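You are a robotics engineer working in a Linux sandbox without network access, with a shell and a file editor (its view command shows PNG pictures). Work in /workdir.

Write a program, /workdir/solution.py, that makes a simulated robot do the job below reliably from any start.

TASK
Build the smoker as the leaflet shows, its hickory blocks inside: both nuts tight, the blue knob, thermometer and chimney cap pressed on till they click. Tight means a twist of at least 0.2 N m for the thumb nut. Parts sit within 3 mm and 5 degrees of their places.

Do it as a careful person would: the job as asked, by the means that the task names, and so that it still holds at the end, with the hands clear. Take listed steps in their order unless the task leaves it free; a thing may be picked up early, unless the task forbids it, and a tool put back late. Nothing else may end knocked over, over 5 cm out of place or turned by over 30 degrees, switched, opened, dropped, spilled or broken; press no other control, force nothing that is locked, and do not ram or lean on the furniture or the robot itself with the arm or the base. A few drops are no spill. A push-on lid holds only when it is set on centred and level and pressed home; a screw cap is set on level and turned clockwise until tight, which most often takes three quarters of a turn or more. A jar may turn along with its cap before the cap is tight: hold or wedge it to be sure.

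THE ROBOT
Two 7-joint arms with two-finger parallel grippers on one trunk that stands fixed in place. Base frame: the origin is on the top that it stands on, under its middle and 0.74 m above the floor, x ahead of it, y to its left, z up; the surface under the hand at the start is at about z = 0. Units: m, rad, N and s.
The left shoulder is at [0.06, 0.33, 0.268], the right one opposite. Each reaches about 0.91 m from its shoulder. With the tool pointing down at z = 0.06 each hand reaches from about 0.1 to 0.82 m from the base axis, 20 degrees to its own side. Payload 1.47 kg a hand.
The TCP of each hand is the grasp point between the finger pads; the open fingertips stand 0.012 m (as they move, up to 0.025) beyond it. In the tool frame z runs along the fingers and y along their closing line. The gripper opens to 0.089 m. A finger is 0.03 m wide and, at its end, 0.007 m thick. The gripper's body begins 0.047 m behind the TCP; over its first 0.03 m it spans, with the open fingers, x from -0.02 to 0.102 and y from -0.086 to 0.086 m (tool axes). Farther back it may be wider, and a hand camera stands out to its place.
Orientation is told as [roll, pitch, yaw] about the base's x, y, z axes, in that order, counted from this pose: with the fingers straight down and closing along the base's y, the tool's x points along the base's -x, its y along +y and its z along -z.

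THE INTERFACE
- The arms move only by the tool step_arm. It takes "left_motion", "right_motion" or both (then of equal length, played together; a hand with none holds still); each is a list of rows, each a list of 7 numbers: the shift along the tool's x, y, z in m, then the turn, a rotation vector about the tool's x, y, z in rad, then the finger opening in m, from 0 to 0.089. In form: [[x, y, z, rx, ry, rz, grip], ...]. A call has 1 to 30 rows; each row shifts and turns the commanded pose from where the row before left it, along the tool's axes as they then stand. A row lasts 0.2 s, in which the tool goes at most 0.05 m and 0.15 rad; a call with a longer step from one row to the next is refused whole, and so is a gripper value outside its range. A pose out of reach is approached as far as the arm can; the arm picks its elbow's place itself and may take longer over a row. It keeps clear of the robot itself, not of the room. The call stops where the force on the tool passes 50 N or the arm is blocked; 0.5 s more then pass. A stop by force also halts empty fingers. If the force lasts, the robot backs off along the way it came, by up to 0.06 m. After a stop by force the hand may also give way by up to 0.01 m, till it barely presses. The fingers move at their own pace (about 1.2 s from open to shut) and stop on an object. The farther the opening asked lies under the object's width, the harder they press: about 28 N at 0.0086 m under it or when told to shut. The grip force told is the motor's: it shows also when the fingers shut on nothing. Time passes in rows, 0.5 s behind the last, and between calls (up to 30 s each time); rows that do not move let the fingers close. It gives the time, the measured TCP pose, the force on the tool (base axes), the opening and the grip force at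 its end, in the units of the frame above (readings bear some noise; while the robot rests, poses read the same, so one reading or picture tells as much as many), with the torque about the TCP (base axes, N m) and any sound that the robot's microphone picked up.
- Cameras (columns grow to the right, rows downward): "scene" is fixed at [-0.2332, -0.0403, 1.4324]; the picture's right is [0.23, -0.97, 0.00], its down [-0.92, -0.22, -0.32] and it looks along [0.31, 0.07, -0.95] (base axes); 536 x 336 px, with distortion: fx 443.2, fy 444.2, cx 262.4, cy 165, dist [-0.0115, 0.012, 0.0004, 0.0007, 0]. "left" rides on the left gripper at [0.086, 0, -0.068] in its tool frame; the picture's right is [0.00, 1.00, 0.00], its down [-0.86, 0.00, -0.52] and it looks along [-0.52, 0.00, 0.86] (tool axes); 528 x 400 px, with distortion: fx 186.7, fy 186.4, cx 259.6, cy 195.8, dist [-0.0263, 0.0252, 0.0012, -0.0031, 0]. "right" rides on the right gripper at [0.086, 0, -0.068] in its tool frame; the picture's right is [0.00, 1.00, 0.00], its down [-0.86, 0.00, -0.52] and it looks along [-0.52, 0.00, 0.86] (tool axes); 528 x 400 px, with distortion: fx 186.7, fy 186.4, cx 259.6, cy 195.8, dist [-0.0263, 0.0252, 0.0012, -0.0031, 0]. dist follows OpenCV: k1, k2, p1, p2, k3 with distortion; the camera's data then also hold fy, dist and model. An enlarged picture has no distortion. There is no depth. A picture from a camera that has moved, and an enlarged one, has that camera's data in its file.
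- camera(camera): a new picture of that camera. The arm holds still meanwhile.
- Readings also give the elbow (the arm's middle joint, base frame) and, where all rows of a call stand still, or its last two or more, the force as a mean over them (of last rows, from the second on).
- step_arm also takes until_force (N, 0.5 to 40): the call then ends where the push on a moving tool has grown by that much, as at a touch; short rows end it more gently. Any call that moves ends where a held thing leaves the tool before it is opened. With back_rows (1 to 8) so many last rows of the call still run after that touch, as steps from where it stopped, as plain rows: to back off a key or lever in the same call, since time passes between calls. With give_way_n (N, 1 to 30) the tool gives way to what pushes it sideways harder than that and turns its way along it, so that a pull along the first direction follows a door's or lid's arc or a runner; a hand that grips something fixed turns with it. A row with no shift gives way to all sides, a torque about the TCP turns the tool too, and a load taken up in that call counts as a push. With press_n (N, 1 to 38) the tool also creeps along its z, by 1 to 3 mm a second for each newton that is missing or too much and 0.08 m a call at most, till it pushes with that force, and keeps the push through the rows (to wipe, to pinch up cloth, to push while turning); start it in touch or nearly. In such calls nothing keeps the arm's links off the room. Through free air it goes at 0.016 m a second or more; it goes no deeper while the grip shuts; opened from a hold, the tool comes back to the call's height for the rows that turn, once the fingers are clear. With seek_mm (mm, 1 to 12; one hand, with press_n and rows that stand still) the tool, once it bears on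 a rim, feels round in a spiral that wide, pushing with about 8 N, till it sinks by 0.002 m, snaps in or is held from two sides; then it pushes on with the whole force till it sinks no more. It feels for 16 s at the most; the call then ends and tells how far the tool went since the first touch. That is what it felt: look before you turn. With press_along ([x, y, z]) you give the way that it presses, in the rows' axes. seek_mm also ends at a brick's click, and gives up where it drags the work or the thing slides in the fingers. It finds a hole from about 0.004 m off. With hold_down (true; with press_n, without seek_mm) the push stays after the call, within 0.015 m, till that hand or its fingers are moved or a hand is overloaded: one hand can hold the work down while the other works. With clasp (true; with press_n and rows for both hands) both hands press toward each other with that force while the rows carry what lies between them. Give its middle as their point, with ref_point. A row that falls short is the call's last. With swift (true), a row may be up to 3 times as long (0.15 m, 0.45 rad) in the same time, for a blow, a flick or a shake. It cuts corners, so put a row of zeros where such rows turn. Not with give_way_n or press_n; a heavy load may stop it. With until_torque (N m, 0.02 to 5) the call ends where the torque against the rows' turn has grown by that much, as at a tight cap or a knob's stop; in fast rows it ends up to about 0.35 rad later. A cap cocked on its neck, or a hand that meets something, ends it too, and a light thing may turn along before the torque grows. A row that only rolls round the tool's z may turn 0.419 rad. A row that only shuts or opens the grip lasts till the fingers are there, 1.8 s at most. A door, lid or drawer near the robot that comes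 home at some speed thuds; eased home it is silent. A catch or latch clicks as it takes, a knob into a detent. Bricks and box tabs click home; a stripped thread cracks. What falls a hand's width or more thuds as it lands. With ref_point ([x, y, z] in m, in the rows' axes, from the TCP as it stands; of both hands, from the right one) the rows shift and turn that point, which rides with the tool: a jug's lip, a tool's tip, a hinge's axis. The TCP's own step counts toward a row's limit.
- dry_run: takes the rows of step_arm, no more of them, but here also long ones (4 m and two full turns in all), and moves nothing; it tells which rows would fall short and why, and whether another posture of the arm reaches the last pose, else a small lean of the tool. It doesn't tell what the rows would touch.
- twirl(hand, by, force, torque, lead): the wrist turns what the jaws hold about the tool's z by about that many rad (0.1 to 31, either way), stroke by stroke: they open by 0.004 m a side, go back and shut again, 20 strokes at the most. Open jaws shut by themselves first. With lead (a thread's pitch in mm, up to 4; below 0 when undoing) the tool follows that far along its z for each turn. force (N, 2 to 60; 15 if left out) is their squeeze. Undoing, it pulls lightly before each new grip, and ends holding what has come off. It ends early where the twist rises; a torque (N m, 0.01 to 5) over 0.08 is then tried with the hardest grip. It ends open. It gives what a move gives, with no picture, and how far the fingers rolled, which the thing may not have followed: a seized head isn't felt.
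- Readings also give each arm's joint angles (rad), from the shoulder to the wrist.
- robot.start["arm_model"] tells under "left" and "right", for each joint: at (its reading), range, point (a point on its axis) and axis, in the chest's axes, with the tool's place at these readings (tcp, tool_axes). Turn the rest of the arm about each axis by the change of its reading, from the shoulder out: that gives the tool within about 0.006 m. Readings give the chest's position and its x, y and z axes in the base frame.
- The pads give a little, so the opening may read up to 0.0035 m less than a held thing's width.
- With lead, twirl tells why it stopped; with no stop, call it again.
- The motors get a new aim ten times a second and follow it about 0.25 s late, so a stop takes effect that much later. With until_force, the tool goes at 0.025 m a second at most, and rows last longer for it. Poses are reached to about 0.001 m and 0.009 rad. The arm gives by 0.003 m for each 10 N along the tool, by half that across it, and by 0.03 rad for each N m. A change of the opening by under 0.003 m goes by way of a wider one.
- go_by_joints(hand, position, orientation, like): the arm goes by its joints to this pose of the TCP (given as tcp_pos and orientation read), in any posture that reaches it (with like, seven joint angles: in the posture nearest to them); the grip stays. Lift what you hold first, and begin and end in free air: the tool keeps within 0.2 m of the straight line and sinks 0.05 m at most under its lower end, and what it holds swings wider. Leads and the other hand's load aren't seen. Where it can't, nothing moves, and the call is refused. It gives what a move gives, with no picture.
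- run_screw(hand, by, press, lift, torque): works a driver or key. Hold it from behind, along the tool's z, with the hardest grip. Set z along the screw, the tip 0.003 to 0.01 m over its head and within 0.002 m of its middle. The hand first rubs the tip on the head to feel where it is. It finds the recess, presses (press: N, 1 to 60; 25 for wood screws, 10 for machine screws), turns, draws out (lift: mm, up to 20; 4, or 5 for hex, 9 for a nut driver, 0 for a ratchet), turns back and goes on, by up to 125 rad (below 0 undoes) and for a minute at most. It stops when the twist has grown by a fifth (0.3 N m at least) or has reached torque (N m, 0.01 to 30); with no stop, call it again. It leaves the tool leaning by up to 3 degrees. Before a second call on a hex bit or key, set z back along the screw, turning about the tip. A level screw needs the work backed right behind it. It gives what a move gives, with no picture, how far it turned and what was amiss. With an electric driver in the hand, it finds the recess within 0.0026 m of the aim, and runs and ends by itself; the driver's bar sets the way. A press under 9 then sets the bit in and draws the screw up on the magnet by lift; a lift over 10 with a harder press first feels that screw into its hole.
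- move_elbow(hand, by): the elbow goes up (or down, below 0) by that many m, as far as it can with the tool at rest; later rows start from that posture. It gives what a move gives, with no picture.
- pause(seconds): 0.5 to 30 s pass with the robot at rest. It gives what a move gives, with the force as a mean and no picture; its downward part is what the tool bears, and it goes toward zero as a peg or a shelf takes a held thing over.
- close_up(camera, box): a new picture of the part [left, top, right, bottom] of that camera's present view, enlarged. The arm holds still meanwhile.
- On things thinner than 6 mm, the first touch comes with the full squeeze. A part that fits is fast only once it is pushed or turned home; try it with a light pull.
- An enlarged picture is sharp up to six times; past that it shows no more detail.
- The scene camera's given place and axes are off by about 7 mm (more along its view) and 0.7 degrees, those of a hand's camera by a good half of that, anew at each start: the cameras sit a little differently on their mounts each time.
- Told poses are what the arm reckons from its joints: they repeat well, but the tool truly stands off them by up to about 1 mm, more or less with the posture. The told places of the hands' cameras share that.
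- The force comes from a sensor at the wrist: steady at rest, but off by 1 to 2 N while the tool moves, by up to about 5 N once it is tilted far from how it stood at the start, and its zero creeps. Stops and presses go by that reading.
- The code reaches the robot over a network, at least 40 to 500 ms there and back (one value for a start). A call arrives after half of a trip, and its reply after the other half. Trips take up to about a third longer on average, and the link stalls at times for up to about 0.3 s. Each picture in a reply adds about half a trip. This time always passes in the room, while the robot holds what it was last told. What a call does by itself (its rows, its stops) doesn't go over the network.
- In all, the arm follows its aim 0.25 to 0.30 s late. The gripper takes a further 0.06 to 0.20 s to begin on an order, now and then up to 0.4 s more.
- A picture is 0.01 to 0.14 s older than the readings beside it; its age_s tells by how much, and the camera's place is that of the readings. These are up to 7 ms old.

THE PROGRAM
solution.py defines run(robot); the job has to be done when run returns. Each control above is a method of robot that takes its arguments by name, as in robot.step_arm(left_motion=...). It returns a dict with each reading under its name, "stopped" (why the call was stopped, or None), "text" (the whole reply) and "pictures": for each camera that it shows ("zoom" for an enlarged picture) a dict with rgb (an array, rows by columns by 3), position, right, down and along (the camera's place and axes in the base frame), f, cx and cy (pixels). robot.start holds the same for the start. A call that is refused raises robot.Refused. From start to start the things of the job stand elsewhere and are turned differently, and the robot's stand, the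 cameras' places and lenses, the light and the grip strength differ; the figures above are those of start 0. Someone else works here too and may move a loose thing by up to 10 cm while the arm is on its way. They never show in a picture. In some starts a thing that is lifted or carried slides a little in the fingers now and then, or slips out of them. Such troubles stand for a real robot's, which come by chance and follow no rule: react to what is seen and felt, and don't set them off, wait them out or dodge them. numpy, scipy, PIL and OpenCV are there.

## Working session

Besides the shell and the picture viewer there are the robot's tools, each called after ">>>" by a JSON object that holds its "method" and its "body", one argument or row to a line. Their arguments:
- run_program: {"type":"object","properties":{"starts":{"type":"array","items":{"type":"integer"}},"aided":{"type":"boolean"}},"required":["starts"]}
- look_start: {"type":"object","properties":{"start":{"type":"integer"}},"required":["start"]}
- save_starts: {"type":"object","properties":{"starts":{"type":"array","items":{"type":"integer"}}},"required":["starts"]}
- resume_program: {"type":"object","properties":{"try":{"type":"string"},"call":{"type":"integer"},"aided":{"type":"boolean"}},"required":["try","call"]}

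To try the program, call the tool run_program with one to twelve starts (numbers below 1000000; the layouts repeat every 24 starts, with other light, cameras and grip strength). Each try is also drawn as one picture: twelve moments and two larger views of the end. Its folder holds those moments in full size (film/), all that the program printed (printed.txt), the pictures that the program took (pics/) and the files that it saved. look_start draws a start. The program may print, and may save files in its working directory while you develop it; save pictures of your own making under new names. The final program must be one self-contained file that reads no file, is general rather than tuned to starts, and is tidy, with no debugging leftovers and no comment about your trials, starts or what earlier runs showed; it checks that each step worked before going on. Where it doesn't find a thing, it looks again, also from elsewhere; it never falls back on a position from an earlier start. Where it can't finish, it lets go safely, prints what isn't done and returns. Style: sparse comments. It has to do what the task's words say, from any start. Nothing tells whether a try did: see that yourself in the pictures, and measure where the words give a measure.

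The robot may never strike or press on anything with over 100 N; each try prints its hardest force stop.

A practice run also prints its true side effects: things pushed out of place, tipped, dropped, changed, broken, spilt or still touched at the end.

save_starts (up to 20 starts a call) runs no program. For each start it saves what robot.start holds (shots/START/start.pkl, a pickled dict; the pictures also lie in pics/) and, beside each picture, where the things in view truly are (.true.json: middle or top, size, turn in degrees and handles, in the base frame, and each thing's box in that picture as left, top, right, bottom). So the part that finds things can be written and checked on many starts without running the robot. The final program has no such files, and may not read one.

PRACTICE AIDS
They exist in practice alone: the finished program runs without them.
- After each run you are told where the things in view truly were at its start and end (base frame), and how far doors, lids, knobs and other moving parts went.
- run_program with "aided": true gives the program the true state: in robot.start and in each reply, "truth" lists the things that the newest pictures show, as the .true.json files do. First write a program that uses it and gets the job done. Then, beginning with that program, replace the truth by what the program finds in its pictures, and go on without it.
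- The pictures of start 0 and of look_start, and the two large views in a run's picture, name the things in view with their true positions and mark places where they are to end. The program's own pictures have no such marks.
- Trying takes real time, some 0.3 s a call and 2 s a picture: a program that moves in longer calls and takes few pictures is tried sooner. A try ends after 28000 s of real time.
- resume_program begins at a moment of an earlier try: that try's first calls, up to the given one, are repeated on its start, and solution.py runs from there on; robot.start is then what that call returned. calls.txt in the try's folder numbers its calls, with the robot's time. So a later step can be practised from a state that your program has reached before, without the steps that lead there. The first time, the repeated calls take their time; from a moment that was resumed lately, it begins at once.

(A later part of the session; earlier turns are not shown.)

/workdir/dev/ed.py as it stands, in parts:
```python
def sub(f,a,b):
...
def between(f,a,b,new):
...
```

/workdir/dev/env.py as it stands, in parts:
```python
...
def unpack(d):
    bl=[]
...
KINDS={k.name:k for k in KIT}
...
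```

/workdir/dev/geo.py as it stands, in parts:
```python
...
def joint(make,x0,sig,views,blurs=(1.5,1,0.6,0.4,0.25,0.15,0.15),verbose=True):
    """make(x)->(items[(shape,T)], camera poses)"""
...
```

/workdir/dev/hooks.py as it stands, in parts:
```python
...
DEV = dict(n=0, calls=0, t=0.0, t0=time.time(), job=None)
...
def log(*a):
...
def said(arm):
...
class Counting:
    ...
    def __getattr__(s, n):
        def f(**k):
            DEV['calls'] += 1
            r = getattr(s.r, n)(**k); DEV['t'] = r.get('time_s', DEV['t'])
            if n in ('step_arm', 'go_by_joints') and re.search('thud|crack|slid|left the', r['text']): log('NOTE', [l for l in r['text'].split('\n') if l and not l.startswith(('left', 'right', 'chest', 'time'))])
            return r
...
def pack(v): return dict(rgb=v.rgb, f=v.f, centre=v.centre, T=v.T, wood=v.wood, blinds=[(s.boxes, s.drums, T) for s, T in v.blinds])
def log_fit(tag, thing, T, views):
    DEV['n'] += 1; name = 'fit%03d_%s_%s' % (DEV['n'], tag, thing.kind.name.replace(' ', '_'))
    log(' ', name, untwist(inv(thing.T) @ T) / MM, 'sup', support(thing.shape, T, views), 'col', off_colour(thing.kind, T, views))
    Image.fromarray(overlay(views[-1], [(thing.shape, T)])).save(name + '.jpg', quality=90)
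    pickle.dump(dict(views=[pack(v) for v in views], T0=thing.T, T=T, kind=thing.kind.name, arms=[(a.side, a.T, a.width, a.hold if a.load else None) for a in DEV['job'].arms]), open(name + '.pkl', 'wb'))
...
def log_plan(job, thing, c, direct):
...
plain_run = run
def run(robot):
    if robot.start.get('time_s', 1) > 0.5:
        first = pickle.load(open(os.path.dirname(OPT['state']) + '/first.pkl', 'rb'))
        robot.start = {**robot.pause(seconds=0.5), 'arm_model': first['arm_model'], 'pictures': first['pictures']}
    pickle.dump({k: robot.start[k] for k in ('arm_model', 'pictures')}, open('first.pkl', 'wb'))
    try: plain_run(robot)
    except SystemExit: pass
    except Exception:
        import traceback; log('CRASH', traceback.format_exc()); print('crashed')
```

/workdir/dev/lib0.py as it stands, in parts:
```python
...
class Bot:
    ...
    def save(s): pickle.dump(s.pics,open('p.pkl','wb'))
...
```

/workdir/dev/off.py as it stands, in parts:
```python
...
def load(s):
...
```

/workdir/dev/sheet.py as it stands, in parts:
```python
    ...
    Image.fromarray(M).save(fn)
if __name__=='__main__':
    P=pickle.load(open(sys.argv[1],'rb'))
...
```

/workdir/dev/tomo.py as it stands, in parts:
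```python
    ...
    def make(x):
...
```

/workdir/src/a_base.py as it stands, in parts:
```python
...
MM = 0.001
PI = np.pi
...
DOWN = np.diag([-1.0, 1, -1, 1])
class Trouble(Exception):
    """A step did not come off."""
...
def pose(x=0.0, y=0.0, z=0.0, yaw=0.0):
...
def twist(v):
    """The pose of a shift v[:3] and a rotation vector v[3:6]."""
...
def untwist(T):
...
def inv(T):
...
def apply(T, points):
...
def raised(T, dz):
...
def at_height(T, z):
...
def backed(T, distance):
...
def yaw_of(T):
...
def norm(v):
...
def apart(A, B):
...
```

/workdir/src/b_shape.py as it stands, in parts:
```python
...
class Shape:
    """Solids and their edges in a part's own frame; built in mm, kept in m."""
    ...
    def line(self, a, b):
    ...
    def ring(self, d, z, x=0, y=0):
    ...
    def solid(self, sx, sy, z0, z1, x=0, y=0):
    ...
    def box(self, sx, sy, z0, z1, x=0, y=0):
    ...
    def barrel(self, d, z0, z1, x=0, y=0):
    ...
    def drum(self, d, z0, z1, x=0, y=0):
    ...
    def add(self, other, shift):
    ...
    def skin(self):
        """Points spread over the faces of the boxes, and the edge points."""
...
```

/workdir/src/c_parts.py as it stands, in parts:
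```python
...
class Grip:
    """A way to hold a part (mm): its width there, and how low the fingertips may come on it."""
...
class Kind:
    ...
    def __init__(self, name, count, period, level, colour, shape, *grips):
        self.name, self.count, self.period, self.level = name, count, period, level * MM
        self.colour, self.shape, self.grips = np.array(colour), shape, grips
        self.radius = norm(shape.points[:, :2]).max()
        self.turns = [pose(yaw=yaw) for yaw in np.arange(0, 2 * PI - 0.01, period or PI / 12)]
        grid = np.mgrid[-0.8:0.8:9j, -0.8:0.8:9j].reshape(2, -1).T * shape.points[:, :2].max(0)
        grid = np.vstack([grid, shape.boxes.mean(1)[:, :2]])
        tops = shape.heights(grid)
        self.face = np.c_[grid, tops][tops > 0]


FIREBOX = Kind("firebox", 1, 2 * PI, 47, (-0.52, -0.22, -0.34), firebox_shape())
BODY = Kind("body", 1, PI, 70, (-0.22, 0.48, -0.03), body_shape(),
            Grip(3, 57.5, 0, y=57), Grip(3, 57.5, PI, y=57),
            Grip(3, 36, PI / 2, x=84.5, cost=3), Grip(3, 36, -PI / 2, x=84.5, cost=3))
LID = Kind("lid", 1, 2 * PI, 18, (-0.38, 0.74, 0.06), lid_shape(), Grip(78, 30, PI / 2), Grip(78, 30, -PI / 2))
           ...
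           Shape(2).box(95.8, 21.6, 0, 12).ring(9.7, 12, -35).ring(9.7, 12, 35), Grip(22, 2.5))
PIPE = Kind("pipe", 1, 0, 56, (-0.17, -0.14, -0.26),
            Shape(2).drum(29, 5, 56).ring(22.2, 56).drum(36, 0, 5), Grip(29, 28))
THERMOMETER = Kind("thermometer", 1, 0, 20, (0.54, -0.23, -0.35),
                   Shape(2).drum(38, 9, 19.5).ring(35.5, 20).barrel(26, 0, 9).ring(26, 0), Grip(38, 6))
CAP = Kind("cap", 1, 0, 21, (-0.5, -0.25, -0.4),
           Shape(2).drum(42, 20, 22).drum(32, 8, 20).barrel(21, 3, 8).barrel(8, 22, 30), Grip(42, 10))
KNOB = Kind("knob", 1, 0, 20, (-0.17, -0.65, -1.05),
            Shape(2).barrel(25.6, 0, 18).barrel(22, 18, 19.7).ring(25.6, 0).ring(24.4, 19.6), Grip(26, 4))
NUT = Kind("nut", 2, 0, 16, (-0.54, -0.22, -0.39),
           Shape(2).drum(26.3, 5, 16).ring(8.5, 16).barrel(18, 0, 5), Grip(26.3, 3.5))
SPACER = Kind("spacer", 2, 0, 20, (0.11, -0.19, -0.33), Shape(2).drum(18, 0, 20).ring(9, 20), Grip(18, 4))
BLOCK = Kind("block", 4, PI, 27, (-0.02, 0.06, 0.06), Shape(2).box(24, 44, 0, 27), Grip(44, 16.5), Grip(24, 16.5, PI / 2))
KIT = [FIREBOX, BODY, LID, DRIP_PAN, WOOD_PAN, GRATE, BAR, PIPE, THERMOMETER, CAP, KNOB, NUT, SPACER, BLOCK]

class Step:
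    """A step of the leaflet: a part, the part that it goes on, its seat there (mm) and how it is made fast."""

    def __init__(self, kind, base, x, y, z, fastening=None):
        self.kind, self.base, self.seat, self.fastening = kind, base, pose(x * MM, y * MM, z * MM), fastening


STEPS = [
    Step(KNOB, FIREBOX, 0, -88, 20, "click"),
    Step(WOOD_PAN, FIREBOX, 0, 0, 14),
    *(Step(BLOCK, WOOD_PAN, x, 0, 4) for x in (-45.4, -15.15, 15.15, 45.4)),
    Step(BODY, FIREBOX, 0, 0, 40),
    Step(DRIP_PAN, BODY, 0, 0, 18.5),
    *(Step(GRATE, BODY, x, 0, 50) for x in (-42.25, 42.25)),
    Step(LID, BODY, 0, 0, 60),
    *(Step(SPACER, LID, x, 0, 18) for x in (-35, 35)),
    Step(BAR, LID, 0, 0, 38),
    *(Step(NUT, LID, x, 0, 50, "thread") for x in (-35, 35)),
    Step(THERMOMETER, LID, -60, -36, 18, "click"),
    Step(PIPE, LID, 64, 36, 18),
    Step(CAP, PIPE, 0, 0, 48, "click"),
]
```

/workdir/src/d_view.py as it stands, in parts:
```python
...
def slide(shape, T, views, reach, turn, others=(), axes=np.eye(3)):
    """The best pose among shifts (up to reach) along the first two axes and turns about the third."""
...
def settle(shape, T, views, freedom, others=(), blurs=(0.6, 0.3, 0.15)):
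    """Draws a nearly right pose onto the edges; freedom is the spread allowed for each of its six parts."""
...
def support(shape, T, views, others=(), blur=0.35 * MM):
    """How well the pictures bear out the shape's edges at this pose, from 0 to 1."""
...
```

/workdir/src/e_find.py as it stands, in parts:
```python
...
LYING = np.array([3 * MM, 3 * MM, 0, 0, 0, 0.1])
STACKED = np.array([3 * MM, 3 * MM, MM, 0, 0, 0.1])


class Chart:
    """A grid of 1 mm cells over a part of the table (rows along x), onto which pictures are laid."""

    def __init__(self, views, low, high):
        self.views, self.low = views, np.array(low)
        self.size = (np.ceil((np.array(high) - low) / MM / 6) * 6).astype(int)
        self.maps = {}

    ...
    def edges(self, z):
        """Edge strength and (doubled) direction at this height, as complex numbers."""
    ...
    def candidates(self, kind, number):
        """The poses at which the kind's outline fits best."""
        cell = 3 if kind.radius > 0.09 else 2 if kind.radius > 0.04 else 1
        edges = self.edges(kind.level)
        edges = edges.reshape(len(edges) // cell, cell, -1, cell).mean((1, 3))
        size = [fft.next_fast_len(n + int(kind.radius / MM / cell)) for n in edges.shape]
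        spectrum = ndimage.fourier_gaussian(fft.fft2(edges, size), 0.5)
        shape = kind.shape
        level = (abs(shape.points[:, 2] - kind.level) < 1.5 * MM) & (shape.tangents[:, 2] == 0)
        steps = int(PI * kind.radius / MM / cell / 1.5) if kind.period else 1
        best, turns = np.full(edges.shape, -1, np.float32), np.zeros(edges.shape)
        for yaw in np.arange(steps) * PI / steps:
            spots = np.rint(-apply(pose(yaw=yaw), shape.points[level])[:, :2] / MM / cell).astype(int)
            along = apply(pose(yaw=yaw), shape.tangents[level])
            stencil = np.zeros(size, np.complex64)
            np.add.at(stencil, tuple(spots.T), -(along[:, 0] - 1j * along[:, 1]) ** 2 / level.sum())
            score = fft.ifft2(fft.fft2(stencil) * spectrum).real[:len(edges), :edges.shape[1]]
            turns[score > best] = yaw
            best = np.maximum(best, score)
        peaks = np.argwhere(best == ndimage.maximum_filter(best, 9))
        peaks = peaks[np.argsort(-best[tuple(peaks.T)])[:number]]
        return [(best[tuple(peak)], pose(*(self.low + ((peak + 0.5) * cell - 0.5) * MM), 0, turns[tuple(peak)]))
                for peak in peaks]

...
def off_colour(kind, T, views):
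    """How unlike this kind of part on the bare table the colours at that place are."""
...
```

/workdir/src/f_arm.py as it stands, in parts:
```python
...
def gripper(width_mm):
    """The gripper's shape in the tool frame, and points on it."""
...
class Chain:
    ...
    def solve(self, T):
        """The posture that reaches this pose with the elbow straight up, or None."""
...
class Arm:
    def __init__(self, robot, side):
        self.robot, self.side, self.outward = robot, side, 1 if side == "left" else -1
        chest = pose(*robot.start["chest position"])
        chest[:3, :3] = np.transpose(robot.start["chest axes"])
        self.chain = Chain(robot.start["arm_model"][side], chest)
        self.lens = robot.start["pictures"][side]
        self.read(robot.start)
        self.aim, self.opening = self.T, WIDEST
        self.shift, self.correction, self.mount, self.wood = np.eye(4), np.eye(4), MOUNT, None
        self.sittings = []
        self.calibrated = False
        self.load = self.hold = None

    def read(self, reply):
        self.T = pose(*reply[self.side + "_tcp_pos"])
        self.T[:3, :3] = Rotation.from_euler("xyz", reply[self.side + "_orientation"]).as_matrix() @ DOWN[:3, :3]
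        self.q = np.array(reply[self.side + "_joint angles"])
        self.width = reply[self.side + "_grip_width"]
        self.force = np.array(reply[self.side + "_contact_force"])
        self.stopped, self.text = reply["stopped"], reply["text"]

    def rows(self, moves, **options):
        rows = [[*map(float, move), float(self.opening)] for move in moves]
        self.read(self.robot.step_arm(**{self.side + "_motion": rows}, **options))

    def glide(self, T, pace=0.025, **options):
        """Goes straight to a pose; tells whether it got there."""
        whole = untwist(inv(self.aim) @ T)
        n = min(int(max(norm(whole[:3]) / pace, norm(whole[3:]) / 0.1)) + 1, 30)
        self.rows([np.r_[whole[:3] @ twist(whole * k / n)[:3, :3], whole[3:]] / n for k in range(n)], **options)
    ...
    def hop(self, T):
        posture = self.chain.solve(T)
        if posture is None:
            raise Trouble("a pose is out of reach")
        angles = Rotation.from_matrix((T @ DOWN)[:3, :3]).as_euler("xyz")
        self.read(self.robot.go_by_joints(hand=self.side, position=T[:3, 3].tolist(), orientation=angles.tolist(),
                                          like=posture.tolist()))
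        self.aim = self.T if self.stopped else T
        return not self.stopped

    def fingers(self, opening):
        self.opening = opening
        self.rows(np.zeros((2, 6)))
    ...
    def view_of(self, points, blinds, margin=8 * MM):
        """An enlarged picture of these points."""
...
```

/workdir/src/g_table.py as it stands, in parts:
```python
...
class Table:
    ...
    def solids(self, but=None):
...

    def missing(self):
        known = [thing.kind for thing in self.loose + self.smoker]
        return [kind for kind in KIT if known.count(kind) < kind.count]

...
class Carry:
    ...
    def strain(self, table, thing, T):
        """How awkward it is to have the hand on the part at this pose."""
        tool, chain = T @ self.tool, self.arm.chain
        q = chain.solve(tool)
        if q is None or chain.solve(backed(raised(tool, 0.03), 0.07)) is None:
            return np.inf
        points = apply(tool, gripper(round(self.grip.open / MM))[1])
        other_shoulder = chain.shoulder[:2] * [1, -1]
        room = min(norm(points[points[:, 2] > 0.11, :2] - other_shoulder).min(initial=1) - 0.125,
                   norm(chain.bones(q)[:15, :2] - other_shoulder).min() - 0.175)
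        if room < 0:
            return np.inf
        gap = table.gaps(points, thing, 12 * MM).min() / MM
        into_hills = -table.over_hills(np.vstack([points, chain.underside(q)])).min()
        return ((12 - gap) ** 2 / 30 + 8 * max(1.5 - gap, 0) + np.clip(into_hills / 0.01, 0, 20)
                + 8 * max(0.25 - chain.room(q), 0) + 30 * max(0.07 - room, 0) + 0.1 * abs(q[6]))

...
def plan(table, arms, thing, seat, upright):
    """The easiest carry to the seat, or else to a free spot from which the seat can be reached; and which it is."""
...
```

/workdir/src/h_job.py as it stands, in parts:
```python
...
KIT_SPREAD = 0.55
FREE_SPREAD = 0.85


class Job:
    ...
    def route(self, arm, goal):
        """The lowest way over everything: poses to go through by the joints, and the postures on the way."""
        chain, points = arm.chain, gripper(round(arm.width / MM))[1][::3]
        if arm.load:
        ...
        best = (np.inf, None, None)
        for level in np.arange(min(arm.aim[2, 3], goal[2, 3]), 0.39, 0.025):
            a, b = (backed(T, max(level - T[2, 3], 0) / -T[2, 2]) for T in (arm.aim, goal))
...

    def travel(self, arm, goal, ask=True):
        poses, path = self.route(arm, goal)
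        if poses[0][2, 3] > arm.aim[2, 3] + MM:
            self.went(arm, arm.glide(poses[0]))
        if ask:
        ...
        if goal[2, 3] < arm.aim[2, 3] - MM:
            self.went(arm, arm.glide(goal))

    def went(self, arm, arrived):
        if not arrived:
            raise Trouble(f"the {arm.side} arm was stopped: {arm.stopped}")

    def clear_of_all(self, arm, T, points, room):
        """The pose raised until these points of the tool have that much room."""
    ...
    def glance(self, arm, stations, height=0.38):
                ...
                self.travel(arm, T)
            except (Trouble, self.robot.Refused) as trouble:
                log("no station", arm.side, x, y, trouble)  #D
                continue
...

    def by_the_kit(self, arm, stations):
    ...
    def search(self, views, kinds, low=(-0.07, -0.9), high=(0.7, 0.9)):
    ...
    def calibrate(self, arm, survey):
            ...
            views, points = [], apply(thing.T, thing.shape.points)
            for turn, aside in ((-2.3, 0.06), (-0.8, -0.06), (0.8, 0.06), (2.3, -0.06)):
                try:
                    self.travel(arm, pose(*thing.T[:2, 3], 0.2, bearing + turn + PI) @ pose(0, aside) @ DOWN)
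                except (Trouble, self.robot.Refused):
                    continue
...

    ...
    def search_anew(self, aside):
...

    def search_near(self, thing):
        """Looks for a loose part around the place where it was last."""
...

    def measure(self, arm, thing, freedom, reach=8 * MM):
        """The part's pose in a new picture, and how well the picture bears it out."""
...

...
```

View /tmp/o.png

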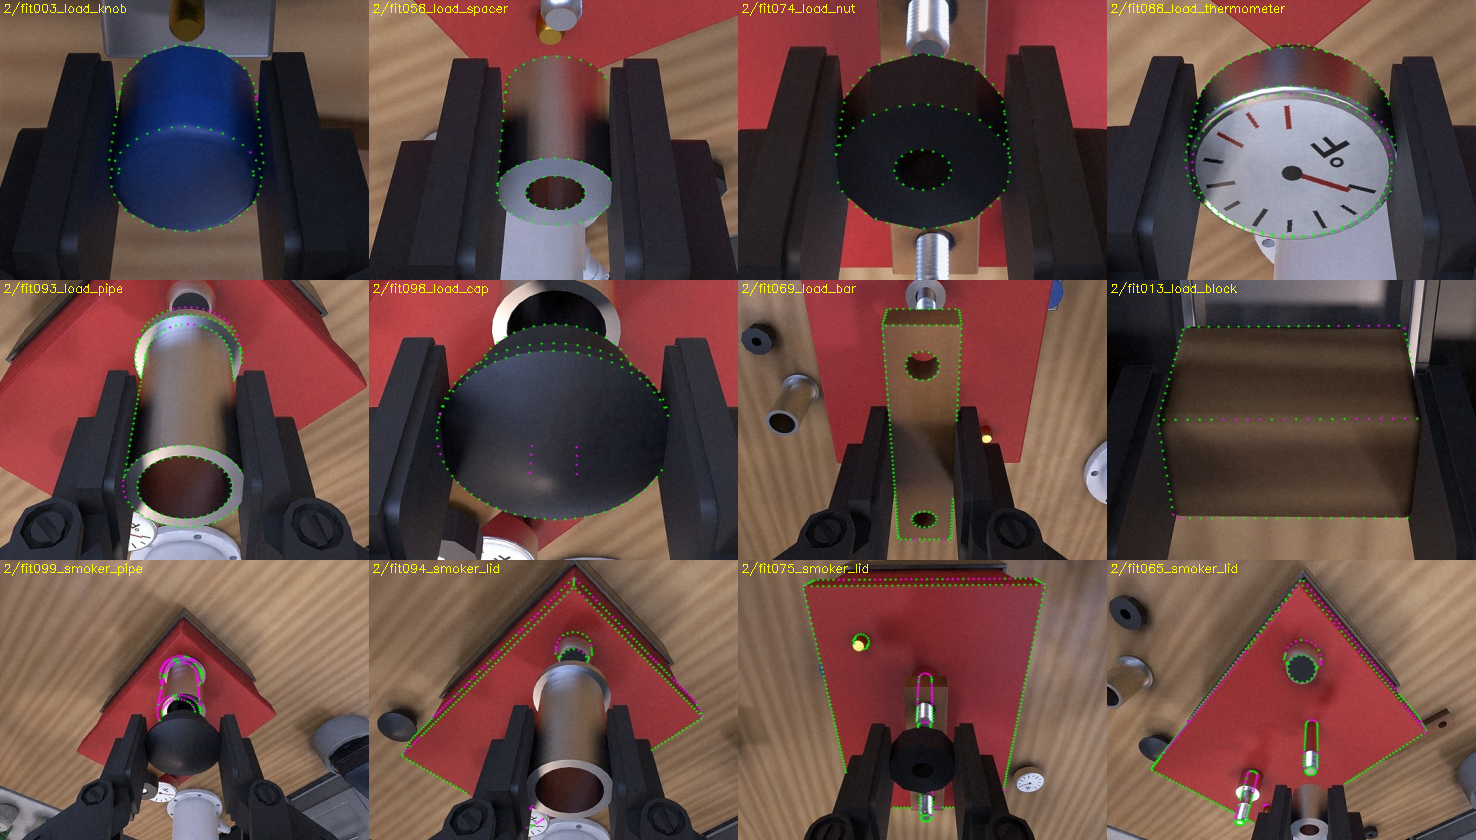

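```bash
cd /workdir && cat > dev/refit.py <<'EOF'
exec(open('/workdir/dev/env.py').read())
def fit(name,make,x0,sig,tags=('measure','grasp','load'),runs='01[67]*',maxn=14,minsup=0.45):
    fs=[f for t in tags for f in glob.glob(f'/workdir/runs/{runs}/fit*_{t}_{name}.pkl')]
    D=[pickle.load(open(f,'rb')) for f in fs]
    V=[(unpack(d['views'][0]),d['T'],f) for d,f in zip(D,fs)]
    V=[x for x in V if support(KINDS[name.replace('_',' ')].shape,x[1],[x[0]])>minsup]
    V=V[::max(1,len(V)//maxn)][:maxn]
    cams0=[inv(T)@v.T for v,T,f in V]; n=len(x0)
    for (v,T,f) in V: v.blinds=[(s,inv(T)@B) for s,B in v.blinds]
    def mk(x):
        return [(make(*x[:n]),np.eye(4))],[twist(x[n+6*j:n+6*j+6]*MM)@c for j,c in enumerate(cams0)]
    x,e=joint(mk,np.r_[x0,np.zeros(6*len(V))],np.r_[sig,[3,3,3,3,3,20]*len(V)],[v[0] for v in V],blurs=(0.8,0.5,0.3,0.2,0.15))
    print(name,len(V),x[:n].round(2),e[:n].round(2))
    print('   z',[(f.split('/')[-2][-1]+f.split('_')[-1-len(name.split('_'))][0],round(T[2,3]/MM-x[n+6*j+2],1) if T[2,3]<0.004 else round(-x[n+6*j+2],1)) for j,(v,T,f) in enumerate(V)])
if __name__=='__main__':
    fit('nut',lambda d,z0,h,z1:Shape(2).drum(d,z0,z1).ring(h,15).barrel(18,0,z0),[26.3,4,8.5,15],[.05,1,1,.3])
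    fit('pipe',lambda d,zf,h,f,z0:Shape(2).drum(d,zf,55).ring(h,55).drum(f,z0,zf),[29,4,22.2,36,0],[.3,1,1,.3,.1])
    fit('block',lambda a,b,z0,z1:Shape(2).box(a,b,z0,z1),[23,43,.5,27.5],[.5,.3,.3,.3])
    fit('spacer',lambda d,h,z1:Shape(2).drum(d,0,z1).ring(h,z1),[18,8.7,20],[.05,1,.3])
    fit('bar',lambda a,b,z1,h,p:Shape(2).box(a,b,0,z1).ring(h,12,-p).ring(h,12,p),[95.8,21.6,12,9.7,35],[.5,.5,.3,1,.02])
    fit('knob',lambda d,t,zt,z0,d0:Shape(2).barrel(d,z0,18).barrel(22,18,19.7).ring(d0,z0).ring(t,zt),[25.8,24.4,19.5,0,25.6],[.1,1,.5,.2,.5])
    fit('thermometer',lambda d,z0,z1,t,zt:Shape(2).drum(d,z0,z1).ring(t,zt).barrel(26,0,z0).ring(26,0),[38,9,20,35.5,21],[.1,1,1,1,.3])
    fit('cap',lambda d,z0,z1,t,zt:Shape(2).drum(d,z0,z1).drum(t,zt,z0).barrel(21,3,zt),[42,20,22,32,7],[.1,1,1,1,.3])
EOF
time python3 dev/refit.py 2>&1 | sed 's/np.float64//g'
```

```text
support 0.609 rms mm 0.102
nut 14 [26.3   4.03  8.62 15.02] [0.05 0.04 0.03 0.02]
   z [('2m', (0.7)), ('2m', (1.0)), ('2m', (0.6)), ('2m', (-4.1)), ('2m', (0.6)), ('2m', (0.8)), ('5m', (-0.4)), ('5m', (-0.4)), ('2g', (1.1)), ('2g', (0.5)), ('2g', (0.7)), ('5g', (0.6)), ('5g', (0.6)), ('2l', (1.8))]
support 0.740 rms mm 0.058
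pipe 8 [28.89  3.92 22.29 35.93 -0.02] [0.06 0.1  0.05 0.08 0.09]
   z [('2m', (1.1)), ('2m', (1.1)), ('5m', (1.1)), ('5m', (-0.5)), ('2g', (0.8)), ('5g', (1.1)), ('2l', (0.9)), ('5l', (1.0))]
support 0.679 rms mm 0.075
block 14 [24.05 43.36  1.08 26.96] [0.1  0.17 0.22 0.21]
   z [('2m', (2.1)), ('2m', (1.8)), ('2m', (-1.0)), ('2m', (0.4)), ('5m', (-0.0)), ('0m', (-1.0)), ('0m', (-0.3)), ('5m', (-0.3)), ('2g', (1.5)), ('2g', (0.4)), ('5g', (0.6)), ('0g', (0.0)), ('2l', (-0.1)), ('2l', (-0.2))]
support 0.767 rms mm 0.059
spacer 14 [18.    9.02 20.19] [0.04 0.03 0.07]
   z [('2m', (-0.3)), ('2m', (-0.2)), ('2m', (-0.4)), ('2m', (0.2)), ('5m', (0.6)), ('5m', (0.4)), ('5m', (0.4)), ('2g', (0.2)), ('2g', (0.0)), ('5g', (0.5)), ('5g', (0.3)), ('2l', (0.2)), ('2l', (-0.1)), ('5l', (0.6))]
support 0.740 rms mm 0.084
bar 7 [95.73 21.83 11.94  9.64 35.01] [0.09 0.03 0.04 0.03 0.02]
   z [('2m', (-0.6)), ('2m', (0.6)), ('5m', (0.8)), ('2g', (0.5)), ('5g', (0.7)), ('2l', (0.3)), ('5l', (-0.8))]
support 0.572 rms mm 0.106
knob 14 [25.92 24.82 19.42 -0.04 25.68] [0.06 0.06 0.19 0.18 0.07]
   z [('2m', (-2.6)), ('2m', (-0.2)), ('2m', (-2.2)), ('2m', (-1.8)), ('5m', (-2.7)), ('5m', (2.3)), ('0m', (-0.4)), ('0m', (3.4)), ('5m', (-2.7)), ('5m', (-2.3)), ('2g', (-1.5)), ('2g', (-1.2)), ('5g', (-0.7)), ('0g', (1.0))]
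support 0.679 rms mm 0.079
thermometer 7 [37.76  8.89 20.76 37.71 20.76] [0.08 0.06 0.08 0.08 0.08]
   z [('2m', (-2.6)), ('2m', (-1.0)), ('5m', (-2.0)), ('2g', (-1.9)), ('5g', (-1.1)), ('2l', (-1.7)), ('5l', (-1.1))]
support 0.803 rms mm 0.058
cap 4 [42.01 19.29 21.26 31.87  7.15] [0.1  0.3  0.3  0.18 0.27]
   z [('2m', (0.2)), ('2m', (0.5)), ('2g', (0.6)), ('2l', (0.4))]
real	0m25.652s
user	0m28.514s
sys	0m0.465s
```

```bash
cd /workdir && grep calibration runs/017_start*/log.txt runs/016_start*/log.txt | cut -c1-220; python3 - <<'EOF' 2>&1 | sed 's/np.float64//g'
exec(open('/workdir/dev/env.py').read())
for r in ('017_start2','017_start5','016_start0'):
    out={'left':[],'right':[]}
    for f in sorted(glob.glob(f'runs/{r}/fit*_grasp_*.pkl')):
        d=pickle.load(open(f,'rb'))
        for side,T,w,h in d['arms']:
            if h is not None and d['kind']!='body': out[side].append((d['kind'][:4],*((inv(T)@d['T'])[:2,3]/MM).round(1)))
    print(r,out)
EOF
```

```text
runs/017_start2/log.txt:[42 51 78] calibration right body [ 2.6  0.4  6.2 -5.3  1.4  4. ] [ 490.6 -197.4    0.    -0.     0.   200.7] [0.87 0.85 0.87 0.88]
runs/017_start2/log.txt:[51 66 99] calibration left wood pan [ 3.4  1.4 -3.   4.  -4.1 -2.9] [ 412.5   44.8   -0.     0.     0.  1606.3] [0.8  0.75 0.78 0.78]
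runs/017_start5/log.txt:[36 50 76] calibration right firebox [ 1.3 -4.8  1.  -3.9 -3.6  0.9] [  318.3    19.8     0.     -0.      0.  -1570.6] [0.63 0.58 0.57 0.64]
runs/017_start5/log.txt:[45 66 98] calibration left firebox [-3.3 -1.3  4.9  1.4  3.2 -1.1] [  318.4    18.8     0.     -0.      0.  -1569.6] [0.68 0.7  0.71 0.63]
017_start2 {'left': [('bloc', (-0.3), (1.1)), ('bloc', (-0.4), (1.1)), ('grat', (1.2), (0.6)), ('grat', (0.9), (0.7)), ('lid', (7.3), (1.0)), ('spac', (1.8), (0.8)), ('spac', (1.9), (0.8)), ('bar', (0.5), (0.8)), ('nut', (4.8), (0.9)), ('nut', (0.3), (0.6)), ('ther', (-0.2), (0.8)), ('pipe', (0.5), (0.8)), ('cap', (-0.1), (0.7))], 'right': [('knob', (-0.4), (-0.2)), ('wood', (0.1), (-0.1)), ('bloc', (-0.5), (0.1)), ('bloc', (8.3), (-0.3)), ('drip', (0.2), (-0.3)), ('nut', (0.4), (-0.2))]}
017_start5 {'left': [('wood', (2.1), (-0.9)), ('bloc', (-0.6), (-0.9)), ('bloc', (-0.7), (-0.7)), ('drip', (-1.7), (-0.3)), ('grat', (0.3), (-0.8)), ('grat', (0.4), (-0.8)), ('lid', (7.0), (-0.9)), ('spac', (-0.2), (-0.9)), ('bar', (-0.5), (-0.9)), ('nut', (0.2), (-0.8)), ('nut', (-0.2), (-0.8)), ('pipe', (-0.4), (-0.8))], 'right': [('knob', (-0.1), (0.3)), ('bloc', (-0.3), (0.2)), ('bloc', (0.1), (0.2)), ('spac', (0.5), (0.2)), ('ther', (5.7), (0.1))]}
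016_start0 {'left': [('wood', (-0.0), (-0.3)), ('bloc', (-0.5), (-0.6)), ('bloc', (-0.9), (-0.5)), ('bloc', (-1.1), (-0.4))], 'right': [('knob', (5.7), (-0.2)), ('bloc', (-0.6), (-0.6))]}grep: runs/016_start*/log.txt: No such file or directory
```

```bash
cd /workdir && cat dev/ed.py dev/build.sh dev/opt.txt; cp -r src /workdir/dev/src_017; python3 - <<'EOF'
exec(open('dev/ed.py').read())
sub('c','Shape(2).drum(29, 5, 56).ring(22.2, 56).drum(36, 0, 5), Grip(29, 28))','Shape(2).drum(29, 4, 55).ring(22.4, 55).drum(36, 0, 4), Grip(29, 28))')
sub('c','"pipe", 1, 0, 56','"pipe", 1, 0, 55')
sub('c','Shape(2).drum(38, 9, 19.5).ring(35.5, 20).barrel(26, 0, 9).ring(26, 0)','Shape(2).drum(37.3, 9, 20.6).barrel(26, 0, 9).ring(26, 0)')
sub('c','Shape(2).drum(42, 20, 22).drum(32, 8, 20).barrel(21, 3, 8).barrel(8, 22, 30)','Shape(2).drum(42, 19.3, 21.3).drum(32, 7, 19.3).barrel(21, 2, 7).solid(8, 8, 21, 30)')
sub('c','"nut", 2, 0, 16','"nut", 2, 0, 15')
sub('c','drum(26.3, 5, 16).ring(8.5, 16).barrel(18, 0, 5)','drum(26.4, 4, 15).ring(8.6, 15).barrel(18, 0, 4)')
sub('c','Shape(2).box(24, 44, 0, 27), Grip(44, 16.5), Grip(24, 16.5, PI / 2))','Shape(2).box(24, 43.4, 1, 27),\n             Grip(44, 16.5), Grip(24, 16.5, PI / 2))')
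between('c','class Step:','STEPS = [','''class Step:
    """A step of the leaflet: a part, the part that it goes on, its seat there (mm) and how it is made fast.

    caught: a part that comes to rest lower than this over its seat has found its way in.
    """

    def __init__(self, kind, base, x, y, z, fastening=None, caught=2.8):
        self.kind, self.base, self.seat = kind, base, pose(x * MM, y * MM, z * MM)
        self.fastening, self.caught = fastening, caught * MM


''')
sub('c','20, "click"),','20, "click", 7.5),')
sub('c','Step(LID, BODY, 0, 0, 60)','Step(LID, BODY, 0, 0, 63.5)')
sub('c','50, "thread")','50, "thread", 10.5)')
sub('c','18, "click"),','18, "click", 6.2),')
sub('c','48, "click"),','48, "click", 5.5),')
EOF
sed -n '/^class Step/,$p' src/c_parts.py
```

```text
def sub(f,a,b):
    import glob
    f=glob.glob('/workdir/src/'+f+'*')[0] if len(f)==1 else f
    s=open(f).read(); assert s.count(a)==1,(f,a,s.count(a)); open(f,'w').write(s.replace(a,b))
def between(f,a,b,new):
    import glob
    f=glob.glob('/workdir/src/'+f+'*')[0] if len(f)==1 else f
    s=open(f).read(); assert s.count(a)==1,(f,a,s.count(a)); i=s.index(a); j=s.index(b,i+1) if b else len(s); open(f,'w').write(s[:i]+new+s[j:])
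#!/bin/bash
# build.sh [final]
cd /workdir
if [ "$1" = final ]; then cat src/*.py | grep -v '#D$' > solution.py; else cat src/*.py dev/hooks.py > solution.py; fi
python3 -c "import ast;ast.parse(open('solution.py').read())" && wc -l solution.py
{'state':'/workdir/runs/014_start0/state00.pkl'}
class Step:
    """A step of the leaflet: a part, the part that it goes on, its seat there (mm) and how it is made fast.

    caught: a part that comes to rest lower than this over its seat has found its way in.
    """

    def __init__(self, kind, base, x, y, z, fastening=None, caught=2.8):
        self.kind, self.base, self.seat = kind, base, pose(x * MM, y * MM, z * MM)
        self.fastening, self.caught = fastening, caught * MM


STEPS = [
    Step(KNOB, FIREBOX, 0, -88, 20, "click", 7.5),
    Step(WOOD_PAN, FIREBOX, 0, 0, 14),
    *(Step(BLOCK, WOOD_PAN, x, 0, 4) for x in (-45.4, -15.15, 15.15, 45.4)),
    Step(BODY, FIREBOX, 0, 0, 40),
    Step(DRIP_PAN, BODY, 0, 0, 18.5),
    *(Step(GRATE, BODY, x, 0, 50) for x in (-42.25, 42.25)),
    Step(LID, BODY, 0, 0, 63.5),
    *(Step(SPACER, LID, x, 0, 18) for x in (-35, 35)),
    Step(BAR, LID, 0, 0, 38),
    *(Step(NUT, LID, x, 0, 50, "thread", 10.5) for x in (-35, 35)),
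    Step(THERMOMETER, LID, -60, -36, 18, "click", 6.2),
    Step(PIPE, LID, 64, 36, 18),
    Step(CAP, PIPE, 0, 0, 48, "click", 5.5),
]
```

```bash
cd /workdir && python3 - <<'EOF'
exec(open('dev/ed.py').read())
sub('f','''        self.read(robot.start)
        self.aim,''','''        self.heard = ""
        self.read(robot.start)
        self.aim,''')
sub('f','''        self.sittings = []
        self.calibrated = False
        self.load = self.hold = None
''','''        self.sittings, self.setbacks = [], []
        self.calibrated = False
        self.load = self.carry = self.hold = self.first_sight = None
''')
sub('f','''reply["stopped"], reply["text"]
''','''reply["stopped"], reply["text"]
        self.heard += " ".join(line for line in self.text.splitlines() if line.startswith("heard"))

    def holds(self):
        width = self.carry.grip.width
        return max(width - 3.7 * MM, 1.2 * MM) < self.width < width + 2.5 * MM

    def load_pose(self):
        return self.T @ self.hold
''')
sub('f','''        self.read(self.robot.go_by_joints(hand=self.side, position=T[:3, 3].tolist(), orientation=angles.tolist(),
                                          like=posture.tolist()))
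''','''        try:
            self.read(self.robot.go_by_joints(hand=self.side, position=T[:3, 3].tolist(), orientation=angles.tolist(),
                                              like=posture.tolist()))
        except self.robot.Refused as refusal:
            log_refusal(self, T, refusal)  #D
            raise Trouble(f"the {self.side} arm found no way") from refusal
''')
sub('g','''        return ((12 - gap) ** 2 / 30''','''        setbacks = sum(8 - 6 * min(norm(untwist(inv(failed) @ tool)[3:]), 1)
                       for failed in self.arm.setbacks if apart(failed, tool) < 0.07)
        return (setbacks + (12 - gap) ** 2 / 30''')
sub('c','''        self.face = np.c_[grid, tops][tops > 0]
''','''        self.face = np.c_[grid, tops][tops > 0]
        self.telling = np.array([1, 1, 1, 1, 1, bool(period)])
''')
sub('h','''        for level in np.arange(min(arm.aim[2, 3], goal[2, 3]), 0.39, 0.025):''','''        for level in np.arange(max(min(arm.aim[2, 3], goal[2, 3]), TALLEST + points[:, 2].max()), 0.39, 0.025):''')
sub('h','FREE_SPREAD = 0.85\n','FREE_SPREAD = 0.85\nTALLEST = 0.08\n')
sub('h','''    def travel(self, arm, goal, ask=True):
        poses, path = self.route(arm, goal)
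''','''    def travel(self, arm, goal, ask=True):
        arm.setbacks.append(goal)
        poses, path = self.route(arm, goal)
''')
sub('h','''            self.went(arm, arm.glide(goal))

    def went(self, arm, arrived):
''','''            self.went(arm, arm.glide(goal))
        arm.setbacks.pop()

    def went(self, arm, arrived=True):
        if arm.load and not arm.holds():
            raise Trouble(f"the {arm.load.kind.name} slipped out of the fingers")
''')
sub('h','''            except (Trouble, self.robot.Refused) as trouble:
                log("no station", arm.side, x, y, trouble)  #D''','''            except Trouble:
                log("no station", arm.side, x, y)  #D''')
sub('h','''            for turn, aside in ((-2.3, 0.06), (-0.8, -0.06), (0.8, 0.06), (2.3, -0.06)):
                try:
                    self.travel(arm, pose(*thing.T[:2, 3], 0.2, bearing + turn + PI) @ pose(0, aside) @ DOWN)
                except (Trouble, self.robot.Refused):''','''            for turn, aside, z in ((-2.3, 0.06, 0.22), (-0.8, -0.03, 0.13), (0.8, 0.06, 0.22), (2.3, -0.03, 0.13)):
                try:
                    self.travel(arm, pose(*thing.T[:2, 3], z, bearing + turn + PI) @ pose(0, aside) @ DOWN)
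                except Trouble:''')
between('h','    def measure(self, arm, thing, freedom','def run(robot)','''    def search_smoker(self, base):
        """Looks for the whole smoker around the place where it was last."""
        top = [part for part in self.table.smoker if part.kind in (FIREBOX, BODY, LID)][-1]
        whole = self.table.whole(top)
        for views in self.views_around(top.T):
            found = Chart(views, top.T[:2, 3] - 0.25, top.T[:2, 3] + 0.25, top.T[2, 3]).candidates(top.kind, 4)
            found = [T @ pose(yaw=PI * (T[:2, 0] @ top.T[:2, 0] < 0)) for _, T in found]
            found = [settle(whole, slide(whole, T, views, 5 * MM, 0.03), views, LYING) for T in found]
            T = max(found, key=lambda T: support(whole, T, views))
            log("smoker search", untwist(inv(top.T) @ T) / MM, support(whole, T, views), support(top.shape, T, views))  #D
            if support(top.shape, T, views) > 0.42:
                return self.table.move_smoker(T @ inv(top.T))

    def measure(self, arm, thing, freedom, reach=8 * MM):
        """The part's pose in a new picture, and how well the picture bears it out."""
        shape, others = thing.shape, self.table.solids(thing)
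        views = [arm.view_of(apply(thing.T, shape.points), self.table.fixtures + others, reach + 4 * MM)]
        T = slide(shape, thing.T, views, reach, 0.05 * bool(thing.kind.period))
        T = settle(shape, T, views, freedom * thing.kind.telling, blurs=BLURS)
        log_fit("measure", thing, T, views)  #D
        return T, support(shape, T, views), views

    def measure_smoker(self, arm, base):
        """Finds the smoker as a whole in a new picture, and then this part of it."""
        whole = self.table.whole(base)
        blinds = self.table.fixtures + [(thing.shape, thing.T) for thing in self.table.loose]
        views = [arm.view_of(apply(base.T, base.shape.points), blinds, max(0.085 - base.kind.radius, 0.01))]
        fits = []
        for reach in (0, 25 * MM):
            T = slide(whole, base.T, views, reach, 0.15) if reach else base.T
            T = settle(whole, slide(whole, T, views, 8 * MM, 0.05), views, STACKED, blurs=(1, 0.5))
            T = settle(base.shape, T, views, STACKED * base.kind.telling, [(whole, T)], (0.5, 0.25, 0.15))
            fits.append((support(base.shape, T, views, [(whole, T)]), T))
            if fits[0][0] > 0.55:
                break
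        borne, T = max(fits, key=lambda fit: fit[0])
        log_fit("smoker", base, T, views, borne, support(whole, T, views))  #D
        if borne < 0.4:
            raise Trouble("the smoker is not where it was")
        self.table.move_smoker(T @ inv(base.T))

    def measure_load(self, arm):
        """Finds how the part sits in the fingers, in which it may have slid or swung."""
        thing, shape = arm.load, arm.load.shape
        views = [arm.view_of(apply(arm.load_pose(), shape.points), self.table.solids(thing))]
        expected = thing.T = arm.load_pose()
        pads = arm.hold[[0, 2, 1], :3]
        level = np.array([MM, MM, 0, 0, 0, 0.05]) * thing.kind.telling
        loose = level + np.r_[MM, MM, 2 * MM, 0.1 * (abs(pads[2]) > 0.7) + [0.01, 0.01, 0] * np.array(thing.kind is BODY)]
        T, sight = (settle(shape, expected, views, freedom, blurs=BLURS) for freedom in (level, loose))
        if arm.first_sight is None:
            arm.first_sight = inv(T) @ sight
        else:
            slid = slide(shape, slide(shape, expected, views, 14 * MM, 0.25, axes=pads), views, 4 * MM, 0.08, axes=pads)
            slid = settle(shape, slid, views, loose, blurs=BLURS)
            if support(shape, slid, views) > support(shape, sight, views) + 0.05:
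                sight = slid
            change = untwist(inv(expected @ arm.first_sight) @ sight)
            if norm(change[:3]) > 1.8 * MM or norm(change[3:]) * thing.kind.radius > 1.8 * MM:
                T = sight @ inv(arm.first_sight)
                log("SLID", change / MM)  #D
        log_fit("load", thing, T, views, support(shape, sight, views), untwist(inv(expected) @ sight) / MM, "y", (inv(arm.T) @ T)[1, 3] / MM)  #D
        if support(shape, sight, views) < 0.4:
            raise Trouble(f"the {thing.kind.name} does not sit right in the fingers")
        thing.T, arm.hold = T, inv(arm.T) @ T

    # ---- handling the parts

    def grasp(self, carry, thing):
        arm = carry.arm
        self.went(arm, arm.glide(thing.T @ carry.tool, until_force=8))
        arm.fingers(0)
        log("gripped", arm.width / MM, arm.force)  #D
        if not arm.holds():
            raise Trouble(f"the fingers missed the {thing.kind.name}")
        arm.load, arm.hold, arm.first_sight = thing, inv(arm.T) @ thing.T, None
        try:
            self.measure_load(arm)
        except Trouble:
            arm.load = None
            raise

    def pick(self, carry, thing):
        arm, thing.T = carry.arm, carry.source
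        arm.carry = carry
        self.travel(arm, backed(thing.T @ carry.tool, 0.07))
        arm.fingers(carry.grip.open)
        T, borne, views = self.measure(arm, thing, LYING)
        if borne - 0.1 * min(off_colour(thing.kind, T, views), 3) < 0.42:
            raise Trouble(f"the {thing.kind.name} is not where it was")
        thing.T = T
        self.went(arm, arm.glide(backed(T @ carry.tool, 0.045)))
        self.grasp(carry, thing)
        self.went(arm, arm.glide(raised(arm.aim, 0.03), pace=0.015))

    def hover(self, arm, goal):
        """Brings the load over its goal so that the camera sees both; gives the height from which to lower it."""
        points = np.vstack([gripper(round(arm.width / MM))[1], apply(arm.hold, arm.load.shape.skin())])
        above = self.clear_of_all(arm, raised(goal @ inv(arm.hold), 0.025), points, 0.02)
        back = 0.04 * (arm.load.kind is LID)
        self.travel(arm, above @ pose(-1.5 * back, 0, -back))
        self.measure_load(arm)
        return above[2, 3]

    def lower(self, arm, goal, force=5, beyond=5 * MM, pace=2.5 * MM):
        """Lowers the load till it bears; gives its height over the goal."""
        arm.glide(raised(goal @ inv(arm.hold), -beyond), pace, until_force=force)
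        log("touch", force, untwist(inv(goal) @ arm.load_pose()) / MM, arm.force, said(arm))  #D
        self.went(arm)
        return arm.load_pose()[2, 3] - goal[2, 3]

    def insert(self, arm, goal, step):
        """Lowers the load into its seat, feeling for the way in if it bears on a rim; tells whether it is in."""
        for attempt in range(3):
            if self.lower(arm, goal) < step.caught:
                return True
            self.measure_load(arm)
            off = untwist(inv(goal) @ arm.load_pose())
            if off[2] < step.caught or "snap" in arm.heard:
                return True
            if attempt == 2 or step.kind.radius > 0.05 or norm(off[:2]) > 2.5 * MM and not attempt:
                return False
            arm.rows(np.zeros((5, 6)), press_n=8, seek_mm=3, press_along=(-arm.T[2, :3]).tolist())
            log("seek", untwist(inv(goal) @ arm.load_pose()) / MM, arm.force, said(arm))  #D
            self.went(arm)
            arm.aim = arm.T
            if arm.load_pose()[2, 3] - goal[2, 3] > off[2] - 1.5 * MM:
                return False
            goal = at_height(arm.load_pose(), goal[2, 3])

    def click(self, arm, goal):
        for force in (8, 16, 26):
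            if "snap" not in arm.heard:
                self.lower(arm, at_height(arm.aim @ arm.hold, goal[2, 3]), force, (3 + force / 3) * MM, 5 * MM)
        arm.glide(at_height(arm.aim, (goal @ inv(arm.hold))[2, 3]))
        return "snap" in arm.heard

    def tighten(self, arm):
        """Runs the nut down its stud; tells whether it is tight."""
        centred = pose(*arm.load_pose()[:3, 3], yaw_of(arm.load_pose())) @ arm.carry.tool @ pose(0, -arm.hold[1, 3])
        if norm(untwist(inv(centred) @ arm.T) * [1, 1, 0.5, 0.04, 0.04, 0]) > 1.5 * MM:
            log("recentre", untwist(inv(centred) @ arm.T) / MM)  #D
            arm.fingers(arm.carry.grip.open)
            arm.glide(centred)
        for _ in range(4):
            arm.read(self.robot.twirl(hand=arm.side, by=15, torque=TIGHT, lead=PITCH))
            log("twirl", arm.T[:3, 3] / MM, arm.force, said(arm))  #D
            if "stopped" in arm.text:
                break
        arm.aim = arm.T
        return "torque asked for" in arm.text

    def release(self, arm):
        arm.load.T, arm.load = arm.load_pose(), None
        arm.fingers(arm.carry.grip.open)
        self.went(arm, arm.glide(raised(arm.aim, 0.07)))

    def fit(self, carry, thing, base, step):
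        """Seats the held part, makes it fast and looks whether it sits right."""
        arm, place = carry.arm, inv(base.T) @ carry.target
        for _ in range(4):
            height = self.hover(arm, base.T @ place)
            self.measure_smoker(arm, base)
            goal, arm.heard = base.T @ place, ""
            self.went(arm, arm.glide(at_height(goal @ inv(arm.hold), height)))
            if self.insert(arm, goal, step) and (step.fastening != "click" or self.click(arm, goal)):
                fast = step.fastening != "thread" or self.tighten(arm)
                self.release(arm)
                thing.T = goal
                thing.T, borne, _ = self.measure(arm, thing, SEATED, 3 * MM)
                off = untwist(inv(goal) @ thing.T)
                if fast and borne > 0.5 and norm(off[:3]) < 3.5 * MM and norm(off[3:]) * thing.kind.radius < 3.5 * MM:
                    return
                log("NOT SEATED")  #D
                if step.fastening:
                    return
                self.grasp(carry, thing)
            self.went(arm, arm.glide(at_height(arm.aim, height), pace=0.01))
        raise Trouble(f"the {thing.kind.name} does not go into its place")

    def set_down(self, arm, goal):
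        thing = arm.load
        height = self.hover(arm, goal)
        self.went(arm, arm.glide(at_height(goal @ inv(arm.hold), height)))
        self.lower(arm, goal)
        self.release(arm)
        thing.T = goal

    def unload(self, arm):
        """Frees the hand; what it still holds goes back to where it was taken."""
        if arm.load and arm.holds():
            try:
                self.travel(arm, raised(arm.carry.source @ inv(arm.hold), 0.05))
                self.lower(arm, arm.carry.source)
            except Trouble as trouble:
                print(trouble)
                if arm.holds():
                    arm.glide(at_height(arm.aim, 0), until_force=5)
        if arm.load:
            arm.load.T, arm.load = pose(*arm.load_pose()[:2, 3], 0, yaw_of(arm.load_pose())), None
        arm.fingers(arm.carry.grip.open)
        arm.glide(backed(arm.aim, 0.07))

    def mount(self, step):
        base = next(thing for thing in self.table.smoker if thing.kind is step.base)
        for _ in range(7):
            things = [thing for thing in self.table.loose if thing.kind is step.kind]
            if not things:
                raise Trouble(f"no {step.kind.name} was found")
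            thing = min(things, key=lambda thing: apart(thing.T, base.T))
            carry, direct = plan(self.table, [arm for arm in self.arms if arm.calibrated], thing, base.T @ step.seat,
                                 step.fastening == "thread")
            log_plan(self, thing, carry, direct)  #D
            try:
                self.pick(carry, thing)
                if not direct:
                    self.set_down(carry.arm, carry.target)
                    continue
                self.fit(carry, thing, base, step)
            except Trouble as trouble:
                print(trouble)
                log("TROUBLE", trouble, said(carry.arm), carry.arm.T[:3, 3] / MM)  #D
                self.unload(carry.arm)
                if "smoker" in str(trouble):
                    self.search_smoker(base)
                self.search_near(thing)
                continue
            thing.T = base.T @ step.seat
            self.table.loose.remove(thing)
            self.table.smoker.append(thing)
            return
        raise Trouble(f"the {step.kind.name} could not be fitted")


''')
between('h','    def search_near(self, thing):','    def search_smoker','''    def views_around(self, T):
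        """Pictures of the table around a place, first by the arm that is better placed."""
        x, y = T[:2, 3]
        for arm in sorted(self.arms, key=lambda arm: abs(norm(T[:2, 3] - arm.chain.shoulder[:2]) - 0.3)):
            stations = [(min(x + dx, 0.5), (y + dy) * arm.outward, 0.26 * (x + dx > 0.5))
                        for dx, dy in ((0.14, -0.07), (0.04, 0), (0.14, 0.07))]
            views = self.glance(arm, self.by_the_kit(arm, stations), 0.35)
            log_views(views)  #D
            yield views

    def search_near(self, thing):
        """Looks for a loose part around the place where it was last."""
        self.table.loose.remove(thing)
        for views in self.views_around(thing.T):
            self.search(views, [thing.kind], thing.T[:2, 3] - 0.25, thing.T[:2, 3] + 0.25)
            if thing.kind not in self.table.missing():
                return
        self.search_anew(0.03)

''')
sub('e','''STACKED = np.array([3 * MM, 3 * MM, MM, 0, 0, 0.1])
''','''STACKED = np.array([3 * MM, 3 * MM, MM, 0, 0, 0.1])
SEATED = np.array([3 * MM, 3 * MM, MM, 0.02, 0.02, 0.1])
BLURS = (1, 0.5, 0.25, 0.15)
''')
sub('e','''    def __init__(self, views, low, high):
        self.views, self.low = views, np.array(low)''','''    def __init__(self, views, low, high, floor=0.0):
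        self.views, self.low, self.floor = views, np.array(low), floor''')
sub('e','self.edges(kind.level)','self.edges(self.floor + kind.level)')
sub('e','* MM), 0, turns[tuple(peak)]))','* MM), self.floor, turns[tuple(peak)]))')
sub('g','''    def missing(self):''','''    def whole(self, base):
        """The shape of the smoker as far as it is built, in the frame of one of its parts."""
        whole = Shape()
        for part in self.smoker:
            whole.add(part.shape, apply(inv(base.T), part.T[:3, 3]))
        return whole

    def move_smoker(self, move):
        for part in self.smoker:
            part.T = move @ part.T

    def missing(self):''')
sub('dev/hooks.py','def log_fit(tag, thing, T, views):','''def log_views(views):
    DEV['n'] += 1
    pickle.dump([pack(v) for v in views], open('views%03d.pkl' % DEV['n'], 'wb'))
    if views: Image.fromarray(np.hstack([v.rgb for v in views])).save('views%03d.jpg' % DEV['n'], quality=90)
def log_refusal(arm, T, refusal):
    log('REFUSED', arm.side, refusal, 'from', untwist(arm.T @ DOWN) / MM, 'to', untwist(T @ DOWN) / MM, [a.q.round(2).tolist() for a in DEV['job'].arms], arm.chain.solve(T).round(2).tolist())
def log_fit(tag, thing, T, views, *more):''')
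sub('dev/hooks.py',"'col', off_colour(thing.kind, T, views))","*(more or ('col', off_colour(thing.kind, T, views))))")
sub('dev/hooks.py',"re.search('thud|crack|slid|left the', r['text'])","(re.search('thud|crack|slid|left the', r['text']) or r['stopped'] and not ('until_force' in k or 'press_n' in k))")
EOF
dev/build.sh; df -h /workdir | tail -1; du -sh runs/017_start2 runs/017_start2/pics
```

```text
1442 solution.py
/dev/vda        252G  2.8G   79G   4% /
135M	runs/017_start2
```

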